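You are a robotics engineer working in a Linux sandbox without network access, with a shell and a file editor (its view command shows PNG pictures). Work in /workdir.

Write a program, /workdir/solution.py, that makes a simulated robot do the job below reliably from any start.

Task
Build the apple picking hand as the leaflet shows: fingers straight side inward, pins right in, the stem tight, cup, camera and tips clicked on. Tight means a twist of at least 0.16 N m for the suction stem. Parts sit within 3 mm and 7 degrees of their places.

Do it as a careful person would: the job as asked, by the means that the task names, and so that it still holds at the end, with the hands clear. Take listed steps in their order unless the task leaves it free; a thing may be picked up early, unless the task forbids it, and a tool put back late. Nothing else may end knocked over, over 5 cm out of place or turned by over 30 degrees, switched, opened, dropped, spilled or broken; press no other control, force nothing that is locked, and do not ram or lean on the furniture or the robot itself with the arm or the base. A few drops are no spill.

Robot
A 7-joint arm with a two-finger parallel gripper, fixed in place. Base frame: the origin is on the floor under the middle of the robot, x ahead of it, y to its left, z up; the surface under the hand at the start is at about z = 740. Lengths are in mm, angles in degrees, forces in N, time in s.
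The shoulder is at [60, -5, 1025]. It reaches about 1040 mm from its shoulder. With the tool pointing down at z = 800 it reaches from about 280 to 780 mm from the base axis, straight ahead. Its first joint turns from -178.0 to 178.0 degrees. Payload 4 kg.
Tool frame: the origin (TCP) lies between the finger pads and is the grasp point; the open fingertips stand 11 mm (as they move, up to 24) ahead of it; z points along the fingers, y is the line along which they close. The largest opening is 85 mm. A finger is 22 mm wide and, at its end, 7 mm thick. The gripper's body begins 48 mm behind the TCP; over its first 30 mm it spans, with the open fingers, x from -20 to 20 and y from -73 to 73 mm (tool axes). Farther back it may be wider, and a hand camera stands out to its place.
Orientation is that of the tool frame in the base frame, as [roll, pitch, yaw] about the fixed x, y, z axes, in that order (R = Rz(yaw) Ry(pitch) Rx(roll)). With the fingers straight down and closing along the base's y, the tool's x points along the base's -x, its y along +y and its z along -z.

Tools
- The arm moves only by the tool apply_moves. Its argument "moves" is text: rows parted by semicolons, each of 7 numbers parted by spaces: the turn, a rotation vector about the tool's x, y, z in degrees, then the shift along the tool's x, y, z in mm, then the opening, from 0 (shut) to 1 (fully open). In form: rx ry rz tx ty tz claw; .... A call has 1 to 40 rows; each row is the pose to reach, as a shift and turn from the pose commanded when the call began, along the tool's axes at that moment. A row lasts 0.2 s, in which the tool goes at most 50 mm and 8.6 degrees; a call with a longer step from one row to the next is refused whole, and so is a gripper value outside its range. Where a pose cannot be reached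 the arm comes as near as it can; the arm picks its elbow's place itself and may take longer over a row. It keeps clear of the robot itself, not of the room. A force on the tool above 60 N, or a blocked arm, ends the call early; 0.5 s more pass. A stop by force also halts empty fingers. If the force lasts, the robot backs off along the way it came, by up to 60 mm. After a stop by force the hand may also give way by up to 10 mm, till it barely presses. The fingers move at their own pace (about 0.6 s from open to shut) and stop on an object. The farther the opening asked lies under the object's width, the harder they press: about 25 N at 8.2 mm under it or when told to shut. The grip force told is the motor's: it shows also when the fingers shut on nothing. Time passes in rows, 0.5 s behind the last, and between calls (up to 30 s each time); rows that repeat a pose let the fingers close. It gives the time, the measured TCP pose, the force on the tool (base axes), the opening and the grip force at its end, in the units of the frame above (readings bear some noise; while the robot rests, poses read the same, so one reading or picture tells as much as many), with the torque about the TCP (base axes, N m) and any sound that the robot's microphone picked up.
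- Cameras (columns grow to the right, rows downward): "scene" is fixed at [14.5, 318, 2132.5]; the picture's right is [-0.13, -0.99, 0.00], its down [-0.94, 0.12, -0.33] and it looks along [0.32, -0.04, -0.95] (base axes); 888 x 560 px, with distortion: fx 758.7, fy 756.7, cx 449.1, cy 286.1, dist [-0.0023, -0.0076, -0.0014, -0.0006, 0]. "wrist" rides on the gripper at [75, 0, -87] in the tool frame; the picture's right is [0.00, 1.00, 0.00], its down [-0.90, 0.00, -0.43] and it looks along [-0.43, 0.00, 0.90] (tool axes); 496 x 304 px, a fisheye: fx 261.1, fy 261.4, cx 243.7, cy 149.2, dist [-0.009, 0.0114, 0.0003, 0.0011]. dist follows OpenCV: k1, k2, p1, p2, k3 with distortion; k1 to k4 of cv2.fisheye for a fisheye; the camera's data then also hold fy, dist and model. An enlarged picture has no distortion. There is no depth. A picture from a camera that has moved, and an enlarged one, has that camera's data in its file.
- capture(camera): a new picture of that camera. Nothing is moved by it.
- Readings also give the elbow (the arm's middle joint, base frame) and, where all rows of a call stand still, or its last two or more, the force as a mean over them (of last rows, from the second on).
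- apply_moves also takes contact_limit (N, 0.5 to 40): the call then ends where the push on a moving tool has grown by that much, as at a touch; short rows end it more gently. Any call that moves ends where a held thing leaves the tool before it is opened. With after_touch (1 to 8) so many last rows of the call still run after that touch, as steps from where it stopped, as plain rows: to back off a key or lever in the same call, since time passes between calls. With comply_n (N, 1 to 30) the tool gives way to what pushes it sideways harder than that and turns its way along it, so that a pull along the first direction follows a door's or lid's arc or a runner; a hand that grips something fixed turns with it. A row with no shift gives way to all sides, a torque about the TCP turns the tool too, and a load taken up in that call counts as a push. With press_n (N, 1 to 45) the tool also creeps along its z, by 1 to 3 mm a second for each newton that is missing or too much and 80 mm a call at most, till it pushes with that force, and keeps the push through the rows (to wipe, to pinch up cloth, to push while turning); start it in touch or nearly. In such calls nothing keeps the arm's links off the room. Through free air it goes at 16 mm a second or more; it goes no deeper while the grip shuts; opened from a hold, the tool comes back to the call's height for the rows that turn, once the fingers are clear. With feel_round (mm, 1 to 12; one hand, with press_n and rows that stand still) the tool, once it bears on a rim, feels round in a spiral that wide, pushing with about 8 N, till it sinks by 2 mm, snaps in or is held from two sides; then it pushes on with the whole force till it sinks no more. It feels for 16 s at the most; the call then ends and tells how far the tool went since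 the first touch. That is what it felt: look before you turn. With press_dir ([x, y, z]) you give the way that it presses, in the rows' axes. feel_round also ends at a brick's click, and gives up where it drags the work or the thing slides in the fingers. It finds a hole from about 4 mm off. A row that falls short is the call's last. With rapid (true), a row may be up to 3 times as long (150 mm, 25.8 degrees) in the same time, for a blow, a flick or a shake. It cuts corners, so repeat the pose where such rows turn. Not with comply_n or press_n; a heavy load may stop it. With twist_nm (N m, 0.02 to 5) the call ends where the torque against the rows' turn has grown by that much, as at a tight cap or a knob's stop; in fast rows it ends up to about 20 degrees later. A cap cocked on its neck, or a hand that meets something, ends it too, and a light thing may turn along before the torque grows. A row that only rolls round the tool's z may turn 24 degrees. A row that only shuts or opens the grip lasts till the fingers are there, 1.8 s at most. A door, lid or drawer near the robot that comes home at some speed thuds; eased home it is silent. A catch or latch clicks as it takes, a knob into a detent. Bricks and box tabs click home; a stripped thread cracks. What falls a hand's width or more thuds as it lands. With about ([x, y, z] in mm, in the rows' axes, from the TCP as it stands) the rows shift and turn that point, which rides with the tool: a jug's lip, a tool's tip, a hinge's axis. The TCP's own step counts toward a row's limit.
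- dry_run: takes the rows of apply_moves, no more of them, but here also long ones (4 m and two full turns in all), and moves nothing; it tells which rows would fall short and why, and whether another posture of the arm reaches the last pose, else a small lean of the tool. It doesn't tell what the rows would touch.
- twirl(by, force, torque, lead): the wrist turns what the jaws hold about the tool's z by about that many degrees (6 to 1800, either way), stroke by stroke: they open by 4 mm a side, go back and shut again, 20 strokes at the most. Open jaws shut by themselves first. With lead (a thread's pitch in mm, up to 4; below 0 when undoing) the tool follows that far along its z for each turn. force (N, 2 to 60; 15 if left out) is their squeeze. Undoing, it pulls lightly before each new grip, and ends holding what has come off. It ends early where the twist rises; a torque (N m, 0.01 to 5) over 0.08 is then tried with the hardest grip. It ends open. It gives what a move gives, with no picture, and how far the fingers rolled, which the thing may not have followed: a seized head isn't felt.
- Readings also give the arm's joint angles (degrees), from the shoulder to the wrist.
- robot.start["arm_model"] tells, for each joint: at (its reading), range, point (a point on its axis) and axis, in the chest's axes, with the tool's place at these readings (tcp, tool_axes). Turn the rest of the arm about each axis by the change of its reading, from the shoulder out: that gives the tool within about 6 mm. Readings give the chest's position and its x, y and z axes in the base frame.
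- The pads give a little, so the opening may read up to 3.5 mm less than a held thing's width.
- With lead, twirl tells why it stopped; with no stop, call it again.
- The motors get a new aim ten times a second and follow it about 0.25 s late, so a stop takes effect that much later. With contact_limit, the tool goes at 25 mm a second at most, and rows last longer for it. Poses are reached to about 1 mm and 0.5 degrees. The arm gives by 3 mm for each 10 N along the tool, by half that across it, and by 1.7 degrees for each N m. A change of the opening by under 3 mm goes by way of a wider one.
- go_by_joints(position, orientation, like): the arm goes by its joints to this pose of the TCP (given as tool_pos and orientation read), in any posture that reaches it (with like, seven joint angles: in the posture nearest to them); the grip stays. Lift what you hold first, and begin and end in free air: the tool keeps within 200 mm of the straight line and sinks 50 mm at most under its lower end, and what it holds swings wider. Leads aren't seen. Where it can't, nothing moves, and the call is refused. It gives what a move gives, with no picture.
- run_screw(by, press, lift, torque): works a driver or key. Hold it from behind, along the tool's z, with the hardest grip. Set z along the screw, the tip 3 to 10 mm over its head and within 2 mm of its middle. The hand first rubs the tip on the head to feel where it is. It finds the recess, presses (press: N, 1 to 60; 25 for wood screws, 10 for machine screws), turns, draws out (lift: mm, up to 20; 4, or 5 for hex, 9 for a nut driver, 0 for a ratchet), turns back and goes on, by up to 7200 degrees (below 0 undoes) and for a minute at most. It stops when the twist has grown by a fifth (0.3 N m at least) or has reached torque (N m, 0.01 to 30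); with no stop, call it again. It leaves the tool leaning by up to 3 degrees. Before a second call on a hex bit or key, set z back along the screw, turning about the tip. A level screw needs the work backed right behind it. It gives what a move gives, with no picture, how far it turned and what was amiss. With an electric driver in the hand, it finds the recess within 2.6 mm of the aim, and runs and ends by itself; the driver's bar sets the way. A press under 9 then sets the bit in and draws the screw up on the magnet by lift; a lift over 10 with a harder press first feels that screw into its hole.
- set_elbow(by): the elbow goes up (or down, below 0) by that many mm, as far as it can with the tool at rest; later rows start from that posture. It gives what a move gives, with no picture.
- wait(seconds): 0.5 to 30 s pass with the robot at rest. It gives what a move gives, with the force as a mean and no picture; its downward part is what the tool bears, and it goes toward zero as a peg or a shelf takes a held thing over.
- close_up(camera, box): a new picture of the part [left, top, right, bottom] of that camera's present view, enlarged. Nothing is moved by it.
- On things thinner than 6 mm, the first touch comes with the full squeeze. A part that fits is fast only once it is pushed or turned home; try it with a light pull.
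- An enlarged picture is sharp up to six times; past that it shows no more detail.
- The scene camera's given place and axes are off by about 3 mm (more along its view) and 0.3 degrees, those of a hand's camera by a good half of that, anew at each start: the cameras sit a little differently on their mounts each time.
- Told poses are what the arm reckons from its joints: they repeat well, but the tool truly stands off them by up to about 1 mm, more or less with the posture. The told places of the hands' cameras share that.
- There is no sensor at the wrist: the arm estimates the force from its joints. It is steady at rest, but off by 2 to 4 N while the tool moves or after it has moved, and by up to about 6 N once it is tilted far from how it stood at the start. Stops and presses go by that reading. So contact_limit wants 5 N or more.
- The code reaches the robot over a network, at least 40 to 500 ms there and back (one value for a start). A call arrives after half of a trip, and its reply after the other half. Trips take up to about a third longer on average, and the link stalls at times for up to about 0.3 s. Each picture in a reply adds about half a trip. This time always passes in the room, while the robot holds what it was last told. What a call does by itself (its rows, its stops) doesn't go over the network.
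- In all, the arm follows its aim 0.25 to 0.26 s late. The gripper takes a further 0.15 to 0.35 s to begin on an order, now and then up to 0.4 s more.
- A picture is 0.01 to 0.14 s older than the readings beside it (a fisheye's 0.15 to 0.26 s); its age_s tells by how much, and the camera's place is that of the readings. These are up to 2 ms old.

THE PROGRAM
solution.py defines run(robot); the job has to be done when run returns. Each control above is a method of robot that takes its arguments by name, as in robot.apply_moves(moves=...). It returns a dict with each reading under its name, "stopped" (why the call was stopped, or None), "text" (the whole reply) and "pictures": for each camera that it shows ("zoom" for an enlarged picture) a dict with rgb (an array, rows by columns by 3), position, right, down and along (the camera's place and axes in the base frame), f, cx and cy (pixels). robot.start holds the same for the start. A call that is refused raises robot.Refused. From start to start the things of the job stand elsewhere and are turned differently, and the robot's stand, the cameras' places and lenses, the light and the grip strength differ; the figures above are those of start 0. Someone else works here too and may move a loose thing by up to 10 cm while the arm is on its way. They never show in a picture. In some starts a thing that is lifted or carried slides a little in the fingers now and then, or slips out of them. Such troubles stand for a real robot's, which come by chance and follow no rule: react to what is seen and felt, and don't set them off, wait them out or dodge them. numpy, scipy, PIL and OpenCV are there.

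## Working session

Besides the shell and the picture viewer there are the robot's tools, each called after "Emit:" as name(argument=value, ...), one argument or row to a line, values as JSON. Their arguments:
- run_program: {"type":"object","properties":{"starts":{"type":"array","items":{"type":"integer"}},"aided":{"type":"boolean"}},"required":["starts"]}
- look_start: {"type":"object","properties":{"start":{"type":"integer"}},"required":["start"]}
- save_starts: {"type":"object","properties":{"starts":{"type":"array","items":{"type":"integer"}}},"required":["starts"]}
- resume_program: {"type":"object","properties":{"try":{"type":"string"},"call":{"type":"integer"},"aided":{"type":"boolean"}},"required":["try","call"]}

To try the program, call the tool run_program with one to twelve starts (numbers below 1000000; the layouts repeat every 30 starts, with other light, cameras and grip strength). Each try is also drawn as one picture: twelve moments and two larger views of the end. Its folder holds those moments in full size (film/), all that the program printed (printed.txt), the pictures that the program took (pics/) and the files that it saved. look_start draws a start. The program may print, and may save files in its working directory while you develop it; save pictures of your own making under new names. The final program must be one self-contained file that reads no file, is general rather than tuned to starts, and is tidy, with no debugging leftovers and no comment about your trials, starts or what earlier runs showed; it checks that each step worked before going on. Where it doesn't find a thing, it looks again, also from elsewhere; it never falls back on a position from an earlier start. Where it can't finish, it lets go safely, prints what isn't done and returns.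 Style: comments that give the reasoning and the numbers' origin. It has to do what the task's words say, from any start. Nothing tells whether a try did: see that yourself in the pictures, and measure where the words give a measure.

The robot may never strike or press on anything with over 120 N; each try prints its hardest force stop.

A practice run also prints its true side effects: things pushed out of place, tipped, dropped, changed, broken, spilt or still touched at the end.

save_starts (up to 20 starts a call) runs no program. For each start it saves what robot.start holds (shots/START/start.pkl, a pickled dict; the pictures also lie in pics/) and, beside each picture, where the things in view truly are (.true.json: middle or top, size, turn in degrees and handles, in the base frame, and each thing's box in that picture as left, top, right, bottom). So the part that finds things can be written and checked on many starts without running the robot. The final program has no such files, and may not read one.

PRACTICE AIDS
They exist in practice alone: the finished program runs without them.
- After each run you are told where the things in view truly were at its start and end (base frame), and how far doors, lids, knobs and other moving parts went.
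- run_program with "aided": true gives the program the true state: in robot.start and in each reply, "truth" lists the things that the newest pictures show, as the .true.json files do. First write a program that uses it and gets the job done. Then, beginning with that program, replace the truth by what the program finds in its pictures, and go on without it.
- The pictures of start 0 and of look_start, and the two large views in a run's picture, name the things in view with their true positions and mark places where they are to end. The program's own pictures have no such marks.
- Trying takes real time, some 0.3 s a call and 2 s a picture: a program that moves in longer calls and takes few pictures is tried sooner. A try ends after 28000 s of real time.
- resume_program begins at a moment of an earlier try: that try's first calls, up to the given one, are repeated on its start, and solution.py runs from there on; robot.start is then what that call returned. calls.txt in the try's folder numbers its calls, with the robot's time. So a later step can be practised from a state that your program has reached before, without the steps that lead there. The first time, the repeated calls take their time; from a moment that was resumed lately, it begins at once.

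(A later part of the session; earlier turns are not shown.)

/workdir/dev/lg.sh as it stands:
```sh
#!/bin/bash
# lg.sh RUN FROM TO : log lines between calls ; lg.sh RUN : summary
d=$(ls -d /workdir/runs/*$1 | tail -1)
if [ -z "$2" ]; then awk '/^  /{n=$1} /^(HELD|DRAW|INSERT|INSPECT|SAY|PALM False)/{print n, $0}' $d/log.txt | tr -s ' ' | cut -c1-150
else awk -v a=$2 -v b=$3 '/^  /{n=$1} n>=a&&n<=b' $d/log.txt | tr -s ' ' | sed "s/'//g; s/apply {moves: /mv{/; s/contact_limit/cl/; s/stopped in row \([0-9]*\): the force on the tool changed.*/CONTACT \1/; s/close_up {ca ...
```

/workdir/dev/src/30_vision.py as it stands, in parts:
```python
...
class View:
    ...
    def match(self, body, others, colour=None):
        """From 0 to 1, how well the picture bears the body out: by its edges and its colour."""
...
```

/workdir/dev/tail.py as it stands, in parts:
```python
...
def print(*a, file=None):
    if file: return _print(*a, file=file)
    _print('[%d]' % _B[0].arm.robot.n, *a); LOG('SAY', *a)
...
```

Emit:
run_program(
  starts=[31,32,33,34,35,36,37,38,39,40,41,43],
)

```text
start 31: the program ran to its end; ended at 737 s after 336 calls; force stops 0; side effects: none; picture: runs/016_start31/film.png
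truly, at the start (base frame, mm): picker finger middle [745.0, 477.0, 805.0], turned -121.0 degrees; locking pin middle [708.0, 101.0, 774.0], turned -90.0 degrees; picker finger middle [720.0, 434.0, 805.0], turned -121.0 degrees; locking pin middle [708.0, 51.0, 774.0], turned -90.0 degrees; picker finger middle [694.0, 391.0, 805.0], turned -121.0 degrees; locking pin middle [708.0, 1.0, 774.0], turned -90.0 degrees; air filter middle [588.0, -69.0, 753.0], turned 170.0 degrees; finger tip middle [561.0, 213.0, 752.0], turned 62.0 degrees; finger tip middle [436.0, 259.0, 752.0], turned 105.0 degrees; finger tip middle [588.0, 458.0, 752.0], turned -95.0 degrees; suction stem middle [479.0, 128.0, 758.0], turned -105.0 degrees; suction cup middle [558.0, 65.0, 759.0], turned -101.0 degrees; camera module middle [767.0, 106.0, 757.0], turned -29.0 degrees; pin holder middle [703.0, 51.0, 762.0], turned -90.0 degrees; camera holder middle [650.0, -120.0, 752.0], turned -90.0 degrees
truly, at the end (base frame, mm): picker finger middle [597.0, 210.0, 845.0], turned -180.0 degrees; locking pin middle [676.0, 257.0, 802.0], turned 150.0 degrees; picker finger middle [676.0, 165.0, 845.0], turned -60.0 degrees; picker finger middle [676.0, 255.0, 845.0], turned 60.0 degrees; locking pin middle [597.0, 211.0, 802.0], turned -90.0 degrees; finger tip middle [673.0, 250.0, 899.0], turned 47.0 degrees; finger tip middle [604.0, 210.0, 899.0], turned 105.0 degrees; finger tip middle [673.0, 170.0, 899.0], turned -125.0 degrees; suction stem middle [650.0, 210.0, 835.0], turned -85.0 degrees; suction cup middle [650.0, 210.0, 861.0], turned -101.0 degrees; camera module middle [695.0, 211.0, 812.0], turned -90.0 degrees; pin holder middle [703.0, 51.0, 762.0], turned -90.0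 degrees; leaflet middle [914.0, 211.0, 873.0], turned -91.0 degrees; finger holder middle [723.0, 440.0, 754.0], turned -121.0 degrees; camera holder middle [650.0, -120.0, 752.0], turned -90.0 degrees
[36] Trying again, since the suction stem is no longer where it was.
[334] The hand is built.
[336] calls 336 sim 736.8 real 689

start 32: the program ran to its end; ended at 796 s after 331 calls; force stops 0; side effects: none; picture: runs/016_start32/film.png
truly, at the start (base frame, mm): picker finger middle [602.0, 525.0, 805.0], turned -91.0 degrees; locking pin middle [635.0, 120.0, 774.0], turned -94.0 degrees; picker finger middle [601.0, 475.0, 805.0], turned -91.0 degrees; locking pin middle [631.0, 71.0, 774.0], turned -94.0 degrees; picker finger middle [600.0, 425.0, 805.0], turned -91.0 degrees; locking pin middle [627.0, 21.0, 774.0], turned -94.0 degrees; air filter middle [662.0, 267.0, 753.0], turned 174.0 degrees; finger tip middle [482.0, 255.0, 752.0], turned 5.0 degrees; finger tip middle [424.0, 339.0, 752.0], turned 79.0 degrees; finger tip middle [540.0, 563.0, 752.0], turned -104.0 degrees; suction stem middle [525.0, 131.0, 758.0], turned 95.0 degrees; suction cup middle [376.0, -8.0, 759.0], turned 108.0 degrees; camera module middle [462.0, 75.0, 757.0], turned -109.0 degrees; pin holder middle [627.0, 71.0, 762.0], turned -94.0 degrees; camera holder middle [600.0, -120.0, 752.0], turned -90.0 degrees
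truly, at the end (base frame, mm): picker finger middle [626.0, 256.0, 845.0], turned 60.0 degrees; locking pin middle [627.0, 257.0, 802.0], turned 150.0 degrees; picker finger middle [547.0, 210.0, 845.0], turned -180.0 degrees; locking pin middle [627.0, 164.0, 802.0], turned 30.0 degrees; picker finger middle [626.0, 165.0, 845.0], turned -60.0 degrees; locking pin middle [547.0, 211.0, 802.0], turned -90.0 degrees; finger tip middle [623.0, 250.0, 899.0], turned 4.0 degrees; finger tip middle [623.0, 170.0, 899.0], turned 82.0 degrees; finger tip middle [554.0, 210.0, 899.0], turned -104.0 degrees; suction stem middle [600.0, 210.0, 835.0], turned 106.0 degrees; suction cup middle [600.0, 210.0, 861.0], turned 123.0 degrees; camera module middle [645.0, 211.0, 812.0], turned -90.0 degrees; pin holder middle [626.0, 70.0, 762.0], turned -94.0 degrees; leaflet middle [828.0, 317.0, 873.0], turned -87.0 degrees; finger holder middle [601.0, 481.0, 754.0], turned -92.0 degrees; camera holder middle [600.0, -120.0, 752.0], turned -90.0 degrees
[329] The hand is built.
[331] calls 331 sim 796.0 real 756

start 33: the program ran to its end; ended at 663 s after 307 calls; force stops 0; side effects: none; picture: runs/016_start33/film.png
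truly, at the start (base frame, mm): picker finger middle [576.0, 495.0, 805.0], turned -103.0 degrees; locking pin middle [586.0, 116.0, 774.0], turned -82.0 degrees; picker finger middle [564.0, 446.0, 805.0], turned -103.0 degrees; locking pin middle [593.0, 67.0, 774.0], turned -82.0 degrees; picker finger middle [553.0, 397.0, 805.0], turned -103.0 degrees; locking pin middle [600.0, 17.0, 774.0], turned -82.0 degrees; air filter middle [517.0, 344.0, 753.0], turned -1.0 degrees; finger tip middle [401.0, 291.0, 752.0], turned 78.0 degrees; finger tip middle [359.0, 350.0, 752.0], turned 110.0 degrees; finger tip middle [406.0, 389.0, 752.0], turned -84.0 degrees; suction stem middle [457.0, 104.0, 758.0], turned -34.0 degrees; suction cup middle [450.0, 30.0, 759.0], turned -99.0 degrees; camera module middle [685.0, -5.0, 757.0], turned -116.0 degrees; finger holder middle [566.0, 452.0, 754.0], turned -103.0 degrees; pin holder middle [588.0, 66.0, 762.0], turned -82.0 degrees; leaflet middle [817.0, 319.0, 873.0], turned -95.0 degrees
truly, at the end (base frame, mm): picker finger middle [576.0, 256.0, 845.0], turned 60.0 degrees; locking pin middle [576.0, 164.0, 802.0], turned 29.0 degrees; picker finger middle [497.0, 211.0, 845.0], turned -180.0 degrees; locking pin middle [497.0, 210.0, 802.0], turned -89.0 degrees; picker finger middle [576.0, 165.0, 845.0], turned -60.0 degrees; locking pin middle [576.0, 257.0, 802.0], turned 150.0 degrees; finger tip middle [504.0, 210.0, 899.0], turned 82.0 degrees; finger tip middle [573.0, 250.0, 899.0], turned 111.0 degrees; finger tip middle [573.0, 171.0, 899.0], turned -83.0 degrees; suction stem middle [550.0, 210.0, 835.0], turned -34.0 degrees; suction cup middle [550.0, 210.0, 861.0], turned -98.0 degrees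; camera module middle [595.0, 211.0, 811.0], turned -89.0 degrees; pin holder middle [589.0, 66.0, 762.0], turned -82.0 degrees; leaflet middle [817.0, 319.0, 873.0], turned -95.0 degrees; finger holder middle [566.0, 452.0, 754.0], turned -103.0 degrees; camera holder middle [550.0, -120.0, 752.0], turned -90.0 degrees
[305] The hand is built.
[307] calls 307 sim 663.1 real 655

start 34: the program ran to its end; ended at 731 s after 324 calls; force stops 0; side effects: none; picture: runs/016_start34/film.png
truly, at the start (base frame, mm): picker finger middle [699.0, 395.0, 805.0], turned -86.0 degrees; locking pin middle [724.0, 68.0, 774.0], turned -117.0 degrees; picker finger middle [702.0, 345.0, 805.0], turned -86.0 degrees; locking pin middle [702.0, 23.0, 774.0], turned -117.0 degrees; picker finger middle [706.0, 296.0, 805.0], turned -86.0 degrees; locking pin middle [679.0, -21.0, 774.0], turned -117.0 degrees; air filter middle [578.0, 137.0, 753.0], turned -164.0 degrees; finger tip middle [613.0, 290.0, 752.0], turned -177.0 degrees; finger tip middle [586.0, 338.0, 752.0], turned -164.0 degrees; finger tip middle [550.0, 517.0, 752.0], turned 90.0 degrees; suction stem middle [506.0, 185.0, 758.0], turned 79.0 degrees; suction cup middle [464.0, 6.0, 759.0], turned 85.0 degrees; camera module middle [754.0, -137.0, 757.0], turned -14.0 degrees; camera holder middle [650.0, -120.0, 752.0], turned -90.0 degrees; pin holder middle [697.0, 25.0, 762.0], turned -117.0 degrees
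truly, at the end (base frame, mm): picker finger middle [597.0, 211.0, 845.0], turned 180.0 degrees; locking pin middle [677.0, 256.0, 802.0], turned 149.0 degrees; picker finger middle [676.0, 165.0, 845.0], turned -60.0 degrees; locking pin middle [676.0, 164.0, 802.0], turned 29.0 degrees; picker finger middle [676.0, 256.0, 845.0], turned 60.0 degrees; locking pin middle [597.0, 210.0, 802.0], turned -90.0 degrees; finger tip middle [604.0, 210.0, 899.0], turned -178.0 degrees; finger tip middle [673.0, 171.0, 899.0], turned -164.0 degrees; finger tip middle [673.0, 250.0, 899.0], turned 60.0 degrees; suction stem middle [650.0, 210.0, 835.0], turned 85.0 degrees; suction cup middle [650.0, 210.0, 861.0], turned 86.0 degrees; camera module middle [695.0, 211.0, 811.0], turned 90.0 degrees; finger holder middle [702.0, 352.0, 754.0], turned -86.0 degrees; leaflet middle [881.0, 171.0, 873.0], turned -92.0 degrees; pin holder middle [697.0, 24.0, 762.0], turned -117.0 degrees
[322] The hand is built.
[324] calls 324 sim 731.3 real 673

start 35: the program ran to its end; ended at 696 s after 307 calls; force stops 0; side effects: none; picture: runs/016_start35/film.png
truly, at the start (base frame, mm): picker finger middle [621.0, 375.0, 805.0], turned -75.0 degrees; locking pin middle [599.0, -28.0, 774.0], turned -67.0 degrees; picker finger middle [633.0, 327.0, 805.0], turned -75.0 degrees; locking pin middle [619.0, -74.0, 774.0], turned -67.0 degrees; picker finger middle [646.0, 278.0, 805.0], turned -75.0 degrees; locking pin middle [639.0, -120.0, 774.0], turned -67.0 degrees; air filter middle [470.0, 12.0, 753.0], turned 55.0 degrees; finger tip middle [519.0, 8.0, 752.0], turned 39.0 degrees; finger tip middle [547.0, 196.0, 752.0], turned -19.0 degrees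; finger tip middle [513.0, 322.0, 752.0], turned 172.0 degrees; suction stem middle [358.0, 59.0, 758.0], turned 23.0 degrees; suction cup middle [443.0, -92.0, 759.0], turned -119.0 degrees; camera module middle [441.0, 84.0, 757.0], turned 105.0 degrees; finger holder middle [631.0, 333.0, 754.0], turned -75.0 degrees
truly, at the end (base frame, mm): picker finger middle [576.0, 156.0, 845.0], turned 60.0 degrees; locking pin middle [497.0, 110.0, 802.0], turned -90.0 degrees; picker finger middle [498.0, 110.0, 845.0], turned -180.0 degrees; locking pin middle [577.0, 64.0, 802.0], turned 29.0 degrees; picker finger middle [576.0, 65.0, 845.0], turned -60.0 degrees; locking pin middle [576.0, 156.0, 802.0], turned 151.0 degrees; finger tip middle [573.0, 150.0, 899.0], turned 39.0 degrees; finger tip middle [573.0, 70.0, 899.0], turned -19.0 degrees; finger tip middle [504.0, 110.0, 899.0], turned 172.0 degrees; suction stem middle [550.0, 110.0, 835.0], turned 21.0 degrees; suction cup middle [550.0, 110.0, 861.0], turned -120.0 degrees; camera module middle [595.0, 110.0, 811.0], turned -90.0 degrees; pin holder middle [614.0, -75.0, 762.0], turned -67.0 degrees; leaflet middle [819.0, 110.0, 873.0], turned -89.0 degrees; finger holder middle [631.0, 331.0, 754.0], turned -75.0 degrees; camera holder middle [550.0, -220.0, 752.0], turned -90.0 degrees
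[305] The hand is built.
[307] calls 307 sim 696.3 real 698

start 36: the program ran to its end; ended at 740 s after 353 calls; force stops 0; side effects: none; picture: runs/016_start36/film.png
truly, at the start (base frame, mm): picker finger middle [647.0, 421.0, 805.0], turned -109.0 degrees; locking pin middle [564.0, 69.0, 774.0], turned -54.0 degrees; picker finger middle [630.0, 374.0, 805.0], turned -109.0 degrees; locking pin middle [594.0, 29.0, 774.0], turned -54.0 degrees; picker finger middle [614.0, 326.0, 805.0], turned -109.0 degrees; locking pin middle [623.0, -11.0, 774.0], turned -54.0 degrees; air filter middle [416.0, 193.0, 753.0], turned 91.0 degrees; finger tip middle [401.0, 307.0, 752.0], turned -35.0 degrees; finger tip middle [521.0, 355.0, 752.0], turned 19.0 degrees; finger tip middle [515.0, 417.0, 752.0], turned 26.0 degrees; suction stem middle [407.0, 76.0, 758.0], turned 88.0 degrees; suction cup middle [346.0, -78.0, 759.0], turned 46.0 degrees; camera module middle [615.0, -160.0, 757.0], turned -133.0 degrees; camera holder middle [550.0, -170.0, 752.0], turned -90.0 degrees; pin holder middle [590.0, 26.0, 762.0], turned -54.0 degrees
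truly, at the end (base frame, mm): picker finger middle [576.0, 206.0, 845.0], turned 60.0 degrees; locking pin middle [497.0, 160.0, 802.0], turned -90.0 degrees; picker finger middle [497.0, 160.0, 845.0], turned -180.0 degrees; picker finger middle [576.0, 114.0, 845.0], turned -60.0 degrees; locking pin middle [576.0, 207.0, 802.0], turned 151.0 degrees; finger tip middle [504.0, 160.0, 899.0], turned -35.0 degrees; finger tip middle [573.0, 121.0, 899.0], turned 18.0 degrees; finger tip middle [573.0, 200.0, 899.0], turned 26.0 degrees; suction stem middle [550.0, 160.0, 835.0], turned 88.0 degrees; suction cup middle [550.0, 160.0, 861.0], turned 46.0 degrees; camera module middle [595.0, 161.0, 811.0], turned -90.0 degrees; pin holder middle [589.0, 27.0, 762.0], turned -53.0 degrees; leaflet middle [831.0, 211.0, 873.0], turned -99.0 degrees; finger holder middle [633.0, 379.0, 754.0], turned -111.0 degrees
[123] Trying again, since the finger did not go in.
[351] The hand is built.
[353] calls 353 sim 740.0 real 697

start 37: the program ran to its end; ended at 723 s after 320 calls; force stops 0; side effects: none; picture: runs/016_start37/film.png
truly, at the start (base frame, mm): picker finger middle [717.0, 243.0, 805.0], turned -65.0 degrees; locking pin middle [695.0, -102.0, 774.0], turned -84.0 degrees; picker finger middle [738.0, 198.0, 805.0], turned -65.0 degrees; locking pin middle [700.0, -151.0, 774.0], turned -84.0 degrees; picker finger middle [759.0, 153.0, 805.0], turned -65.0 degrees; locking pin middle [706.0, -201.0, 774.0], turned -84.0 degrees; air filter middle [661.0, -18.0, 753.0], turned -83.0 degrees; finger tip middle [570.0, 223.0, 752.0], turned 123.0 degrees; finger tip middle [508.0, 119.0, 752.0], turned -90.0 degrees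; finger tip middle [573.0, 150.0, 752.0], turned -47.0 degrees; suction stem middle [738.0, 28.0, 758.0], turned -90.0 degrees; suction cup middle [615.0, -121.0, 759.0], turned -80.0 degrees; camera module middle [549.0, -34.0, 757.0], turned 43.0 degrees
truly, at the end (base frame, mm): picker finger middle [676.0, 15.0, 845.0], turned -60.0 degrees; locking pin middle [597.0, 60.0, 802.0], turned -90.0 degrees; picker finger middle [597.0, 60.0, 845.0], turned -180.0 degrees; locking pin middle [676.0, 14.0, 802.0], turned 29.0 degrees; picker finger middle [676.0, 105.0, 845.0], turned 60.0 degrees; locking pin middle [677.0, 107.0, 802.0], turned 150.0 degrees; finger tip middle [673.0, 20.0, 899.0], turned 124.0 degrees; finger tip middle [604.0, 60.0, 899.0], turned -90.0 degrees; finger tip middle [673.0, 100.0, 899.0], turned -47.0 degrees; suction stem middle [650.0, 60.0, 835.0], turned -77.0 degrees; suction cup middle [650.0, 60.0, 861.0], turned -77.0 degrees; camera module middle [695.0, 60.0, 811.0], turned 90.0 degrees; leaflet middle [924.0, 55.0, 873.0], turned -93.0 degrees; pin holder middle [695.0, -152.0, 762.0], turned -84.0 degrees; finger holder middle [735.0, 204.0, 754.0], turned -65.0 degrees; camera holder middle [650.0, -270.0, 752.0], turned -90.0 degrees
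[66] Trying again, since the suction cup is no longer where it was.
[318] The hand is built.
[320] calls 320 sim 722.9 real 684

start 38: the program ran to its end; ended at 792 s after 334 calls; force stops 0; side effects: none; picture: runs/016_start38/film.png
truly, at the start (base frame, mm): picker finger middle [831.0, -81.0, 805.0], turned -111.0 degrees; locking pin middle [571.0, -478.0, 774.0], turned -138.0 degrees; picker finger middle [812.0, -128.0, 805.0], turned -111.0 degrees; locking pin middle [534.0, -512.0, 774.0], turned -138.0 degrees; picker finger middle [794.0, -175.0, 805.0], turned -111.0 degrees; locking pin middle [497.0, -545.0, 774.0], turned -138.0 degrees; air filter middle [568.0, -229.0, 753.0], turned 177.0 degrees; finger tip middle [566.0, -170.0, 752.0], turned 106.0 degrees; finger tip middle [624.0, -62.0, 752.0], turned -45.0 degrees; finger tip middle [731.0, -201.0, 752.0], turned 171.0 degrees; suction stem middle [585.0, -382.0, 758.0], turned 81.0 degrees; suction cup middle [294.0, -339.0, 759.0], turned 64.0 degrees; camera module middle [478.0, -305.0, 757.0], turned 103.0 degrees; pin holder middle [531.0, -508.0, 762.0], turned -138.0 degrees; camera holder middle [410.0, -509.0, 752.0], turned -135.0 degrees
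truly, at the end (base frame, mm): picker finger middle [630.0, -327.0, 845.0], turned -105.0 degrees; locking pin middle [695.0, -262.0, 802.0], turned 106.0 degrees; picker finger middle [694.0, -262.0, 845.0], turned 16.0 degrees; locking pin middle [606.0, -238.0, 802.0], turned -135.0 degrees; picker finger middle [606.0, -238.0, 845.0], turned 135.0 degrees; locking pin middle [630.0, -328.0, 802.0], turned -16.0 degrees; finger tip middle [611.0, -243.0, 899.0], turned 105.0 degrees; finger tip middle [632.0, -321.0, 899.0], turned -45.0 degrees; finger tip middle [688.0, -264.0, 899.0], turned 141.0 degrees; suction stem middle [643.0, -276.0, 835.0], turned 85.0 degrees; suction cup middle [643.0, -276.0, 861.0], turned 64.0 degrees; camera module middle [676.0, -307.0, 811.0], turned 45.0 degrees; leaflet middle [885.0, -394.0, 873.0], turned -116.0 degrees; finger holder middle [815.0, -122.0, 754.0], turned -111.0 degrees; pin holder middle [531.0, -507.0, 762.0], turned -138.0 degrees
[183] Trying again, since the hand has no room at the finger.
[332] The hand is built.
[334] calls 334 sim 792.1 real 743

start 39: the program ran to its end; ended at 853 s after 340 calls; force stops 0; side effects: none; picture: runs/016_start39/film.png
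truly, at the start (base frame, mm): picker finger middle [706.0, 474.0, 805.0], turned -97.0 degrees; locking pin middle [695.0, 101.0, 774.0], turned -93.0 degrees; picker finger middle [700.0, 424.0, 805.0], turned -97.0 degrees; locking pin middle [692.0, 51.0, 774.0], turned -93.0 degrees; picker finger middle [694.0, 375.0, 805.0], turned -97.0 degrees; locking pin middle [689.0, 1.0, 774.0], turned -93.0 degrees; air filter middle [514.0, 315.0, 753.0], turned 143.0 degrees; finger tip middle [618.0, 104.0, 752.0], turned -12.0 degrees; finger tip middle [665.0, 291.0, 752.0], turned 175.0 degrees; finger tip middle [626.0, 335.0, 752.0], turned -76.0 degrees; suction stem middle [532.0, 138.0, 758.0], turned 160.0 degrees; suction cup middle [561.0, 43.0, 759.0], turned -79.0 degrees; camera module middle [774.0, 55.0, 757.0], turned -144.0 degrees; finger holder middle [701.0, 431.0, 754.0], turned -97.0 degrees; pin holder middle [687.0, 51.0, 762.0], turned -93.0 degrees
truly, at the end (base frame, mm): picker finger middle [597.0, 210.0, 845.0], turned -180.0 degrees; locking pin middle [677.0, 256.0, 802.0], turned 149.0 degrees; picker finger middle [676.0, 164.0, 845.0], turned -60.0 degrees; locking pin middle [677.0, 164.0, 802.0], turned 30.0 degrees; picker finger middle [676.0, 256.0, 845.0], turned 60.0 degrees; locking pin middle [597.0, 210.0, 802.0], turned -90.0 degrees; finger tip middle [604.0, 210.0, 899.0], turned -11.0 degrees; finger tip middle [673.0, 250.0, 899.0], turned -170.0 degrees; finger tip middle [673.0, 171.0, 899.0], turned -1.0 degrees; suction stem middle [650.0, 210.0, 835.0], turned 160.0 degrees; suction cup middle [650.0, 210.0, 861.0], turned -78.0 degrees; camera module middle [695.0, 211.0, 811.0], turned -90.0 degrees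; leaflet middle [887.0, 305.0, 873.0], turned -83.0 degrees; finger holder middle [701.0, 431.0, 754.0], turned -97.0 degrees; pin holder middle [686.0, 52.0, 762.0], turned -93.0 degrees
[338] The hand is built.
[340] calls 340 sim 852.6 real 753

start 40: the program ran to its end; ended at 658 s after 298 calls; force stops 0; side effects: none; picture: runs/016_start40/film.png
truly, at the start (base frame, mm): picker finger middle [706.0, 193.0, 805.0], turned -95.0 degrees; locking pin middle [712.0, -196.0, 774.0], turned -83.0 degrees; picker finger middle [702.0, 144.0, 805.0], turned -95.0 degrees; locking pin middle [718.0, -246.0, 774.0], turned -83.0 degrees; picker finger middle [698.0, 94.0, 805.0], turned -95.0 degrees; locking pin middle [725.0, -295.0, 774.0], turned -83.0 degrees; air filter middle [655.0, 27.0, 753.0], turned -26.0 degrees; finger tip middle [617.0, 39.0, 752.0], turned 50.0 degrees; finger tip middle [552.0, -17.0, 752.0], turned 110.0 degrees; finger tip middle [596.0, 114.0, 752.0], turned -80.0 degrees; suction stem middle [512.0, -129.0, 758.0], turned 44.0 degrees; suction cup middle [584.0, -339.0, 759.0], turned -62.0 degrees; camera module middle [491.0, -340.0, 757.0], turned 70.0 degrees
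truly, at the end (base frame, mm): picker finger middle [627.0, -136.0, 845.0], turned -60.0 degrees; locking pin middle [627.0, -44.0, 802.0], turned 150.0 degrees; picker finger middle [627.0, -45.0, 845.0], turned 60.0 degrees; locking pin middle [547.0, -90.0, 802.0], turned -91.0 degrees; picker finger middle [547.0, -90.0, 845.0], turned -180.0 degrees; locking pin middle [626.0, -136.0, 802.0], turned 29.0 degrees; finger tip middle [623.0, -130.0, 899.0], turned 32.0 degrees; finger tip middle [554.0, -90.0, 899.0], turned 110.0 degrees; finger tip middle [623.0, -50.0, 899.0], turned -80.0 degrees; suction stem middle [600.0, -90.0, 835.0], turned 52.0 degrees; suction cup middle [600.0, -90.0, 861.0], turned -63.0 degrees; camera module middle [645.0, -90.0, 811.0], turned 90.0 degrees; pin holder middle [714.0, -247.0, 762.0], turned -82.0 degrees; leaflet middle [911.0, -116.0, 873.0], turned -92.0 degrees; finger holder middle [702.0, 149.0, 754.0], turned -95.0 degrees; camera holder middle [600.0, -420.0, 752.0], turned -90.0 degrees
[296] The hand is built.
[298] calls 298 sim 658.1 real 647

start 41: the program ran to its end; ended at 747 s after 330 calls; force stops 0; side effects: none; picture: runs/016_start41/film.png
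truly, at the start (base frame, mm): picker finger middle [626.0, 495.0, 805.0], turned -76.0 degrees; locking pin middle [644.0, 60.0, 774.0], turned -92.0 degrees; picker finger middle [638.0, 447.0, 805.0], turned -76.0 degrees; locking pin middle [642.0, 10.0, 774.0], turned -92.0 degrees; picker finger middle [651.0, 398.0, 805.0], turned -76.0 degrees; locking pin middle [640.0, -40.0, 774.0], turned -92.0 degrees; air filter middle [650.0, 123.0, 753.0], turned 68.0 degrees; finger tip middle [556.0, 133.0, 752.0], turned -77.0 degrees; finger tip middle [633.0, 325.0, 752.0], turned -3.0 degrees; finger tip middle [407.0, 341.0, 752.0], turned -124.0 degrees; suction stem middle [464.0, 109.0, 758.0], turned 176.0 degrees; suction cup middle [529.0, -49.0, 759.0], turned -86.0 degrees; camera module middle [486.0, 54.0, 757.0], turned 1.0 degrees; pin holder middle [637.0, 11.0, 762.0], turned -92.0 degrees; camera holder middle [600.0, -120.0, 752.0], turned -90.0 degrees; leaflet middle [814.0, 182.0, 873.0], turned -85.0 degrees
truly, at the end (base frame, mm): picker finger middle [547.0, 210.0, 845.0], turned 180.0 degrees; locking pin middle [627.0, 257.0, 802.0], turned 151.0 degrees; picker finger middle [626.0, 256.0, 845.0], turned 60.0 degrees; locking pin middle [627.0, 164.0, 802.0], turned 30.0 degrees; picker finger middle [626.0, 164.0, 845.0], turned -60.0 degrees; locking pin middle [547.0, 209.0, 802.0], turned -89.0 degrees; finger tip middle [623.0, 170.0, 899.0], turned -78.0 degrees; finger tip middle [623.0, 250.0, 899.0], turned -3.0 degrees; finger tip middle [554.0, 210.0, 899.0], turned -124.0 degrees; suction stem middle [600.0, 210.0, 835.0], turned 176.0 degrees; suction cup middle [600.0, 210.0, 861.0], turned -87.0 degrees; camera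 module middle [645.0, 210.0, 811.0], turned 90.0 degrees; leaflet middle [814.0, 182.0, 873.0], turned -85.0 degrees; finger holder middle [637.0, 452.0, 754.0], turned -76.0 degrees; pin holder middle [637.0, 11.0, 762.0], turned -92.0 degrees
[328] The hand is built.
[330] calls 330 sim 746.9 real 712

start 43: the program ran to its end; ended at 698 s after 319 calls; force stops 0; side effects: none; picture: runs/016_start43/film.png
truly, at the start (base frame, mm): picker finger middle [661.0, 373.0, 805.0], turned -60.0 degrees; locking pin middle [698.0, 66.0, 774.0], turned -87.0 degrees; picker finger middle [685.0, 330.0, 805.0], turned -60.0 degrees; locking pin middle [701.0, 16.0, 774.0], turned -87.0 degrees; picker finger middle [710.0, 286.0, 805.0], turned -60.0 degrees; locking pin middle [704.0, -34.0, 774.0], turned -87.0 degrees; air filter middle [638.0, 87.0, 753.0], turned 72.0 degrees; finger tip middle [565.0, 216.0, 752.0], turned 99.0 degrees; finger tip middle [458.0, 179.0, 752.0], turned 77.0 degrees; finger tip middle [457.0, 248.0, 752.0], turned -13.0 degrees; suction stem middle [448.0, 48.0, 758.0], turned 56.0 degrees; suction cup middle [547.0, 27.0, 759.0], turned -96.0 degrees; camera module middle [613.0, -217.0, 757.0], turned 149.0 degrees; camera holder middle [650.0, -170.0, 752.0], turned -90.0 degrees; pin holder middle [696.0, 16.0, 762.0], turned -87.0 degrees
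truly, at the end (base frame, mm): picker finger middle [676.0, 115.0, 845.0], turned -60.0 degrees; locking pin middle [677.0, 114.0, 802.0], turned 28.0 degrees; picker finger middle [676.0, 206.0, 845.0], turned 60.0 degrees; locking pin middle [597.0, 161.0, 802.0], turned -90.0 degrees; picker finger middle [597.0, 160.0, 845.0], turned -180.0 degrees; locking pin middle [676.0, 207.0, 802.0], turned 151.0 degrees; finger tip middle [673.0, 200.0, 899.0], turned 99.0 degrees; finger tip middle [673.0, 120.0, 899.0], turned 78.0 degrees; finger tip middle [604.0, 160.0, 899.0], turned -12.0 degrees; suction stem middle [650.0, 160.0, 835.0], turned 64.0 degrees; suction cup middle [650.0, 160.0, 861.0], turned -96.0 degrees; camera module middle [695.0, 161.0, 811.0], turned -90.0 degrees; leaflet middle [898.0, 253.0, 873.0], turned -86.0 degrees; finger holder middle [681.0, 335.0, 754.0], turned -60.0 degrees; pin holder middle [696.0, 15.0, 762.0], turned -87.0 degrees
[317] The hand is built.
[319] calls 319 sim 697.5 real 678
```

```bash
cd /workdir/dev; ./lg.sh 016_start36 108 136 | cut -c1-170; echo; ./lg.sh 016_start38 165 186 | cut -c1-170
```

```text
 108 mv{2} t 296.4 [615.8 331.8 894.4] F [1.8 -2.9 0.0] w 34.8 q [ 24 54 -15 50 11 76 35] 
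 109 pic wrist 104
UPDATE rack:0.86 nger:0.97 nger:0.75 tip:0.94 tip:0.95 nger:0.67 | n 19
PLAN finger [ 617.18 339.99 751.6 3.31 3.23 -109.22] tilt 3 roll 39 cost 0.0 0.1 open 34.4 hold [ -0. 0. 93.73 0. 180. 0. ] to palm
 110 mv{2} t 298.8 [615.4 330.4 894.7] F [-1.3 -1.1 0.2] w 34.8 q [ 23 53 -16 53 10 73 35] 
 111 mv{11 cl: 9.0} t 301.5 [616.6 333.4 844.6] F [-0.4 -0.5 0.9] w 34.8 q [ 23 56 -16 56 11 66 35] 
 112 mv{2} t 302.9 [616.6 333.4 844.8] F [-0.2 -0.8 0.5] w 18.0 q [ 23 56 -16 57 11 66 35] 
 113 mv{5} t 304.5 [615.6 332.0 868.3] F [0.7 -2.0 0.8] w 18.0 q [ 23 54 -16 55 11 69 35] 
PUT finger tilt 0 roll 106 at [573.26 121.04 884.5 ] open 34.4 palm
 114 mv{18} t 308.8 [573.6 121.2 927.5] F [1.1 -1.0 -0.3] w 18.0 q [ -2 38 -27 79 17 67 94] 
 115 pic wrist 144
HELD finger moved [ 0.01 -0.12 0. 0.01 0.55 -0.14] foot [ 0.73 -0.14 -0. ] match 0.67
PALM True [549.41 160.83 791.32 -0. -0. 0.06] seen 0.28 match 0.93
PUT finger tilt 0 roll 106 at [572.51 121.16 884.55] open 34.4 palm
 116 mv{2} t 311.0 [572.8 120.9 917.2] F [0.8 -0.6 0.9] w 18.0 q [ -2 38 -26 80 18 65 93] 
 117 mv{3 cl: 9.0} t 312.2 [573.3 120.5 911.4] F [1.2 -1.6 0.6] w 18.0 q [ -2 39 -26 81 18 64 92] 
 118 mv{12 cl: 7.0} t 313.3 [573.3 120.7 909.4] F [1.5 -1.1 1.0] w 18.0 q [ -2 39 -26 81 18 64 92] CONTACT 3
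 119 mv{8 press_n: 14.0} t 315.5 [574.0 121.5 909.1] F [-3.6 -2.1 13.3] w 18.0 q [ -1 39 -26 81 18 64 92] 
 120 mv{2} t 316.5 [573.7 121.2 909.2] F [-0.3 -1.7 5.5] w 18.0 q [ -1 39 -26 81 18 64 92] 
 121 mv{8 press_n: 14.0 feel_round: 3} t 333.3 [574.9 124.2 909.2] F [-1.0 0.2 7.7] w 18.0 q [ -1 39 -26 81 19 64 90] 
 122 mv{2} t 334.3 [575.7 124.1 909.1] F [-0.8 1.1 5.2] w 18.0 q [ -1 39 -26 80 19 65 92] 
INSERT finger 24.65 []
 123 mv{3} t 335.5 [572.3 121.3 914.4] F [0.5 -0.9 -0.2] w 18.0 q [ -2 39 -26 80 18 65 93] 
SAY Trying again since the finger did not go in.
PUT finger tilt 0 roll 106 at [572.51 121.16 884.55] open 34.4 palm
 124 mv{2} t 336.5 [572.2 121.1 924.8] F [-0.9 -0.7 -1.3] w 18.0 q [ -2 38 -27 79 18 67 94] 
 125 pic wrist 144
HELD finger moved [-0.09 0.3 -0.08 0.49 0.18 -0.22] foot [ 0.15 -0.36 -0.09] match 0.68
PALM True [549.47 160.69 791.34 -0. -0. 0.02] seen 0.27 match 0.90
PUT finger tilt 0 roll 106 at [572.08 120.91 884.48] open 34.4 palm
 126 mv{2} t 338.6 [571.8 120.7 917.3] F [0.9 -0.3 -0.4] w 18.0 q [ -2 38 -26 82 18 64 92] 
 127 mv{3 cl: 9.0} t 339.8 [571.8 121.0 911.1] F [1.2 0.0 -0.1] w 18.0 q [ -2 38 -26 82 19 63 92] 
 128 mv{12 cl: 7.0} t 341.3 [573.0 120.9 909.2] F [1.2 -0.7 1.2] w 18.0 q [ -2 39 -26 82 19 63 92] CONTACT 5
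 129 mv{8 press_n: 14.0} t 343.5 [573.1 121.6 909.1] F [-3.2 -0.2 15.5] w 18.0 q [ -1 39 -26 82 19 63 92] 
 130 mv{2} t 344.6 [572.9 121.5 909.2] F [-0.1 -1.6 8.0] w 18.0 q [ -2 38 -26 82 19 63 92] 
 131 mv{8 press_n: 14.0 feel_round: 3} t 352.8 [572.1 124.6 884.9] F [1.4 -0.5 1.4] w 18.0 q [ -2 41 -26 82 18 61 92] stopped in row 8: it sank and bears again or is held
 132 mv{2} t 353.7 [572.1 124.6 884.9] F [1.4 -0.3 1.3] w 18.0 q [ -2 41 -26 82 18 61 92] 
INSERT finger 0.42 []
 133 mv{2} t 355.1 [572.1 124.6 884.8] F [0.5 -0.2 -0.8] w 34.4 q [ -2 41 -26 82 18 61 92] 
 134 mv{6} t 356.9 [572.3 123.8 935.1] F [0.1 -0.7 -0.6] w 34.4 q [ -3 38 -28 78 17 68 94] 
 135 pic wrist 144
PALM True [549.63 160.87 791.31 -0. -0. -0.02] seen 0.32 match 0.91
INSPECT finger [0.22 0.21] match 0.90
 136 mv{10} t 360.1 [630.6 376.4 908.5] F [0.3 -0.3 0.2] w 34.4 q [ 28 63 -26 29 24 90 100] 

 165 mv{2} t 448.4 [832.5 -82.9 909.2] F [0.0 1.2 -0.3] w 34.4 q [-7 67 -5 19 5 80 16] 
 166 mv{20} t 453.2 [634.8 -313.3 935.0] F [-0.3 1.4 -0.1] w 34.4 q [-22 53 11 43 -3 83 -75] 
 167 mv{1} t 454.2 [634.9 -313.2 934.8] F [-0.6 1.2 0.0] w 34.4 q [-22 53 11 43 -3 83 -75] 
 168 pic wrist 104
UPDATE | n 18
PLAN finger [ 632.44 -320.1 790.73 -0.15 0.43 -104.6 ] tilt 5 roll -75 cost 0.3 0.1 open 34.4 hold [ -7.17 0. 93.36 -179.75 0. -9.42] to palm
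 169 mv{2} t 456.8 [635.0 -313.2 934.9] F [-0.4 1.1 0.4] w 34.4 q [-22 53 11 43 -3 83 -75] 
 170 mv{12 cl: 9.0} t 459.9 [633.8 -317.5 884.3] F [-1.3 1.2 -1.2] w 34.4 q [-22 55 11 49 -4 76 -75] 
 171 mv{2} t 462.1 [633.8 -317.5 884.5] F [-1.8 2.0 -1.1] w 18.1 q [-22 55 11 49 -4 76 -75] 
 172 mv{7} t 464.3 [633.7 -317.5 917.1] F [-0.7 1.1 -0.8] w 18.1 q [-22 54 12 45 -4 80 -75] 
PUT finger tilt 6 roll 37 at [ 685.8 -264.55 885.32] open 34.4 palm
 173 mv{20} t 469.2 [679.0 -273.1 994.7] F [-0.7 1.2 -0.3] w 18.1 q [-25 57 -3 24 2 97 22] 
 174 mv{7} t 471.4 [685.8 -264.9 928.6] F [-0.2 2.2 -0.2] w 18.1 q [-27 54 -7 42 2 79 38] 
 175 pic wrist 144
HELD finger moved [-0.23 -0.05 -0.14 -0.31 1.23 0.08] foot [ 1.39 0.36 -0.01] match 0.92
PALM True [ 644.04 -275.51 791.73 0. -0. -45.03] seen 0.47 match 0.79
PUT finger tilt 4 roll 37 at [ 686.16 -264.4 885.21] open 34.4 palm
 176 mv{2} t 474.1 [686.7 -263.8 918.0] F [-0.1 1.0 0.0] w 18.1 q [-26 56 -6 40 2 80 38] 
 177 mv{3 cl: 9.0} t 475.4 [685.7 -264.8 911.7] F [-1.1 1.6 -0.7] w 18.1 q [-26 56 -6 41 2 80 38] 
 178 mv{12 cl: 7.0} t 478.6 [687.1 -264.2 884.8] F [0.6 2.2 0.1] w 18.1 q [-27 57 -6 44 2 76 38] 
 179 mv{8 press_n: 14.0} t 481.0 [687.2 -264.4 884.2] F [-2.6 2.6 13.5] w 18.1 q [-27 57 -6 45 2 75 38] 
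 180 mv{2} t 482.2 [687.3 -264.3 884.3] F [-1.1 2.0 8.4] w 18.1 q [-27 57 -6 45 2 74 38] 
INSERT finger -1.01 []
 181 mv{2} t 484.2 [686.9 -264.4 884.5] F [-1.2 0.6 -0.9] w 34.4 q [-27 57 -6 45 2 74 38] 
 182 mv{6} t 486.2 [682.4 -265.4 926.8] F [-0.5 1.5 -1.2] w 34.4 q [-27 55 -6 41 2 80 38] 
 183 pic wrist 144
PALM True [ 643.85 -275.13 791.72 0. -0. -45.13] seen 0.49 match 0.78
INSPECT finger [1.75 0.35] match 0.90
SAY Trying again since the hand has no room at the finger.
 184 mv{11} t 490.4 [831.0 -80.6 909.0] F [0.7 0.9 -1.7] w 34.4 q [-7 65 -6 23 5 77 37] 
 185 mv{2} t 491.9 [830.9 -80.5 908.6] F [0.3 1.0 -2.0] w 60.3 q [-7 65 -6 23 5 77 37] 
 186 pic wrist 104
UPDATE rack:0.94 nger:0.67 tip:0.98 | n 18
PLAN finger [ 838.36 -72.27 752.04 3.77 -0.34 -111.62] tilt 42 roll -15 cost 1.5 2.3 open 35 hold [-41.97 -8.86 77.17 103.91 107.5 43.41] to palm
```

```bash
cd /workdir/dev && cat > stats.py <<'E'
import sys,glob,re,collections,numpy as np
ins=collections.defaultdict(list); isp=collections.defaultdict(list); fr=collections.Counter(); sh=[]
for d in sorted(sum((glob.glob('/workdir/runs/%s*'%p) for p in sys.argv[1:]),[])):
    n=0; feel=False
    for l in open(d+'/log.txt'):
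        if l.startswith('  '):
            n=l.split()[0]
            if 'feel_round' in l: feel=True
            if "'press_n': 25" in l: sh.append(d.split('/')[-1]+':'+n)
        m=re.match(r"INSERT (\D+) (-?[\d.]+) (.*)",l)
        if m:
            ins[m[1]].append((float(m[2]),'snap' in m[3])); 
            if feel: fr[m[1]]+=1
            feel=False
        m=re.match(r"INSPECT (\D+) \[ *(-?[\d.]+) +(-?[\d.]+) *\] match (.*)",l)
        if m: isp[m[1]].append((float(m[2]),float(m[3]),float(m[4])))
q=lambda a:np.round(np.percentile(a,[0,10,50,90,100]),1)
for k in ins:
    a=np.array(ins[k]); b=np.array(isp[k])
    print(k,len(a),'snaps',int(a[:,1].sum()),'feel',fr[k],'ins',q(a[:,0]),'| proud',q(b[:,0]),'lean',q(b[:,1])[2:],'match',np.round(np.percentile(b[:,2],[0,10,50]),2))
print('shoves',sh)
E
python3 stats.py 015 016
```

```text
air filter 22 snaps 0 feel 0 ins [-0.8 -0.6 -0.1  0.1  0.3] | proud [-0.9 -0.6 -0.2  0.3  0.6] lean [0.1 0.3 0.3] match [0.51 0.56 0.72]
suction stem 22 snaps 0 feel 0 ins [-0.3  0.   0.2  0.7  1.1] | proud [0.9 1.1 4.2 7.3 7.6] lean [0.8 1.  1.1] match [0.9  0.93 0.96]
suction cup 22 snaps 22 feel 0 ins [0. 0. 0. 0. 0.] | proud [-0.4 -0.   0.2  0.6  1.2] lean [0.2 0.4 0.5] match [0.83 0.84 0.86]
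camera 22 snaps 22 feel 0 ins [0. 0. 0. 0. 0.] | proud [-0.7 -0.1  0.1  0.7  1.1] lean [0.7 0.9 1. ] match [0.89 0.93 0.95]
finger 80 snaps 0 feel 6 ins [-1.8 -0.8  0.1  2.2 24.6] | proud [-4.1 -1.4 -0.2  1.3  2.4] lean [0.2 0.4 1. ] match [0.81 0.86 0.9 ]
pin 65 snaps 0 feel 0 ins [-2.4 -1.1 -0.6 -0.2  0.1] | proud [-0.6  0.1  0.4  1.1  1.7] lean [0.6 1.1 2. ] match [0.68 0.79 0.92]
finger tip 63 snaps 63 feel 0 ins [0. 0. 0. 0. 0.] | proud [-1.1 -0.1  0.3  0.8  2.1] lean [0.5 0.9 1.4] match [0.95 0.98 1.  ]
shoves ['015_start10:322', '015_start10:332', '015_start14:127', '015_start14:137', '015_start2:128', '015_start2:138', '016_start32:145', '016_start36:168', '016_start36:274', '016_start36:284', '016_start37:181']
```

```bash
cd /workdir/dev && python3 - <<'E'
import cv2,numpy as np
ims=[cv2.imread('../runs/016_start36/%s.jpg'%n) for n in ('v115_held','v125_held')]
cv2.imwrite('../pics/m.png',np.hstack([cv2.resize(i[60:400,110:390],None,fx=2.6,fy=2.6,interpolation=cv2.INTER_CUBIC) for i in ims]))
E
```

```text
(no output)
```

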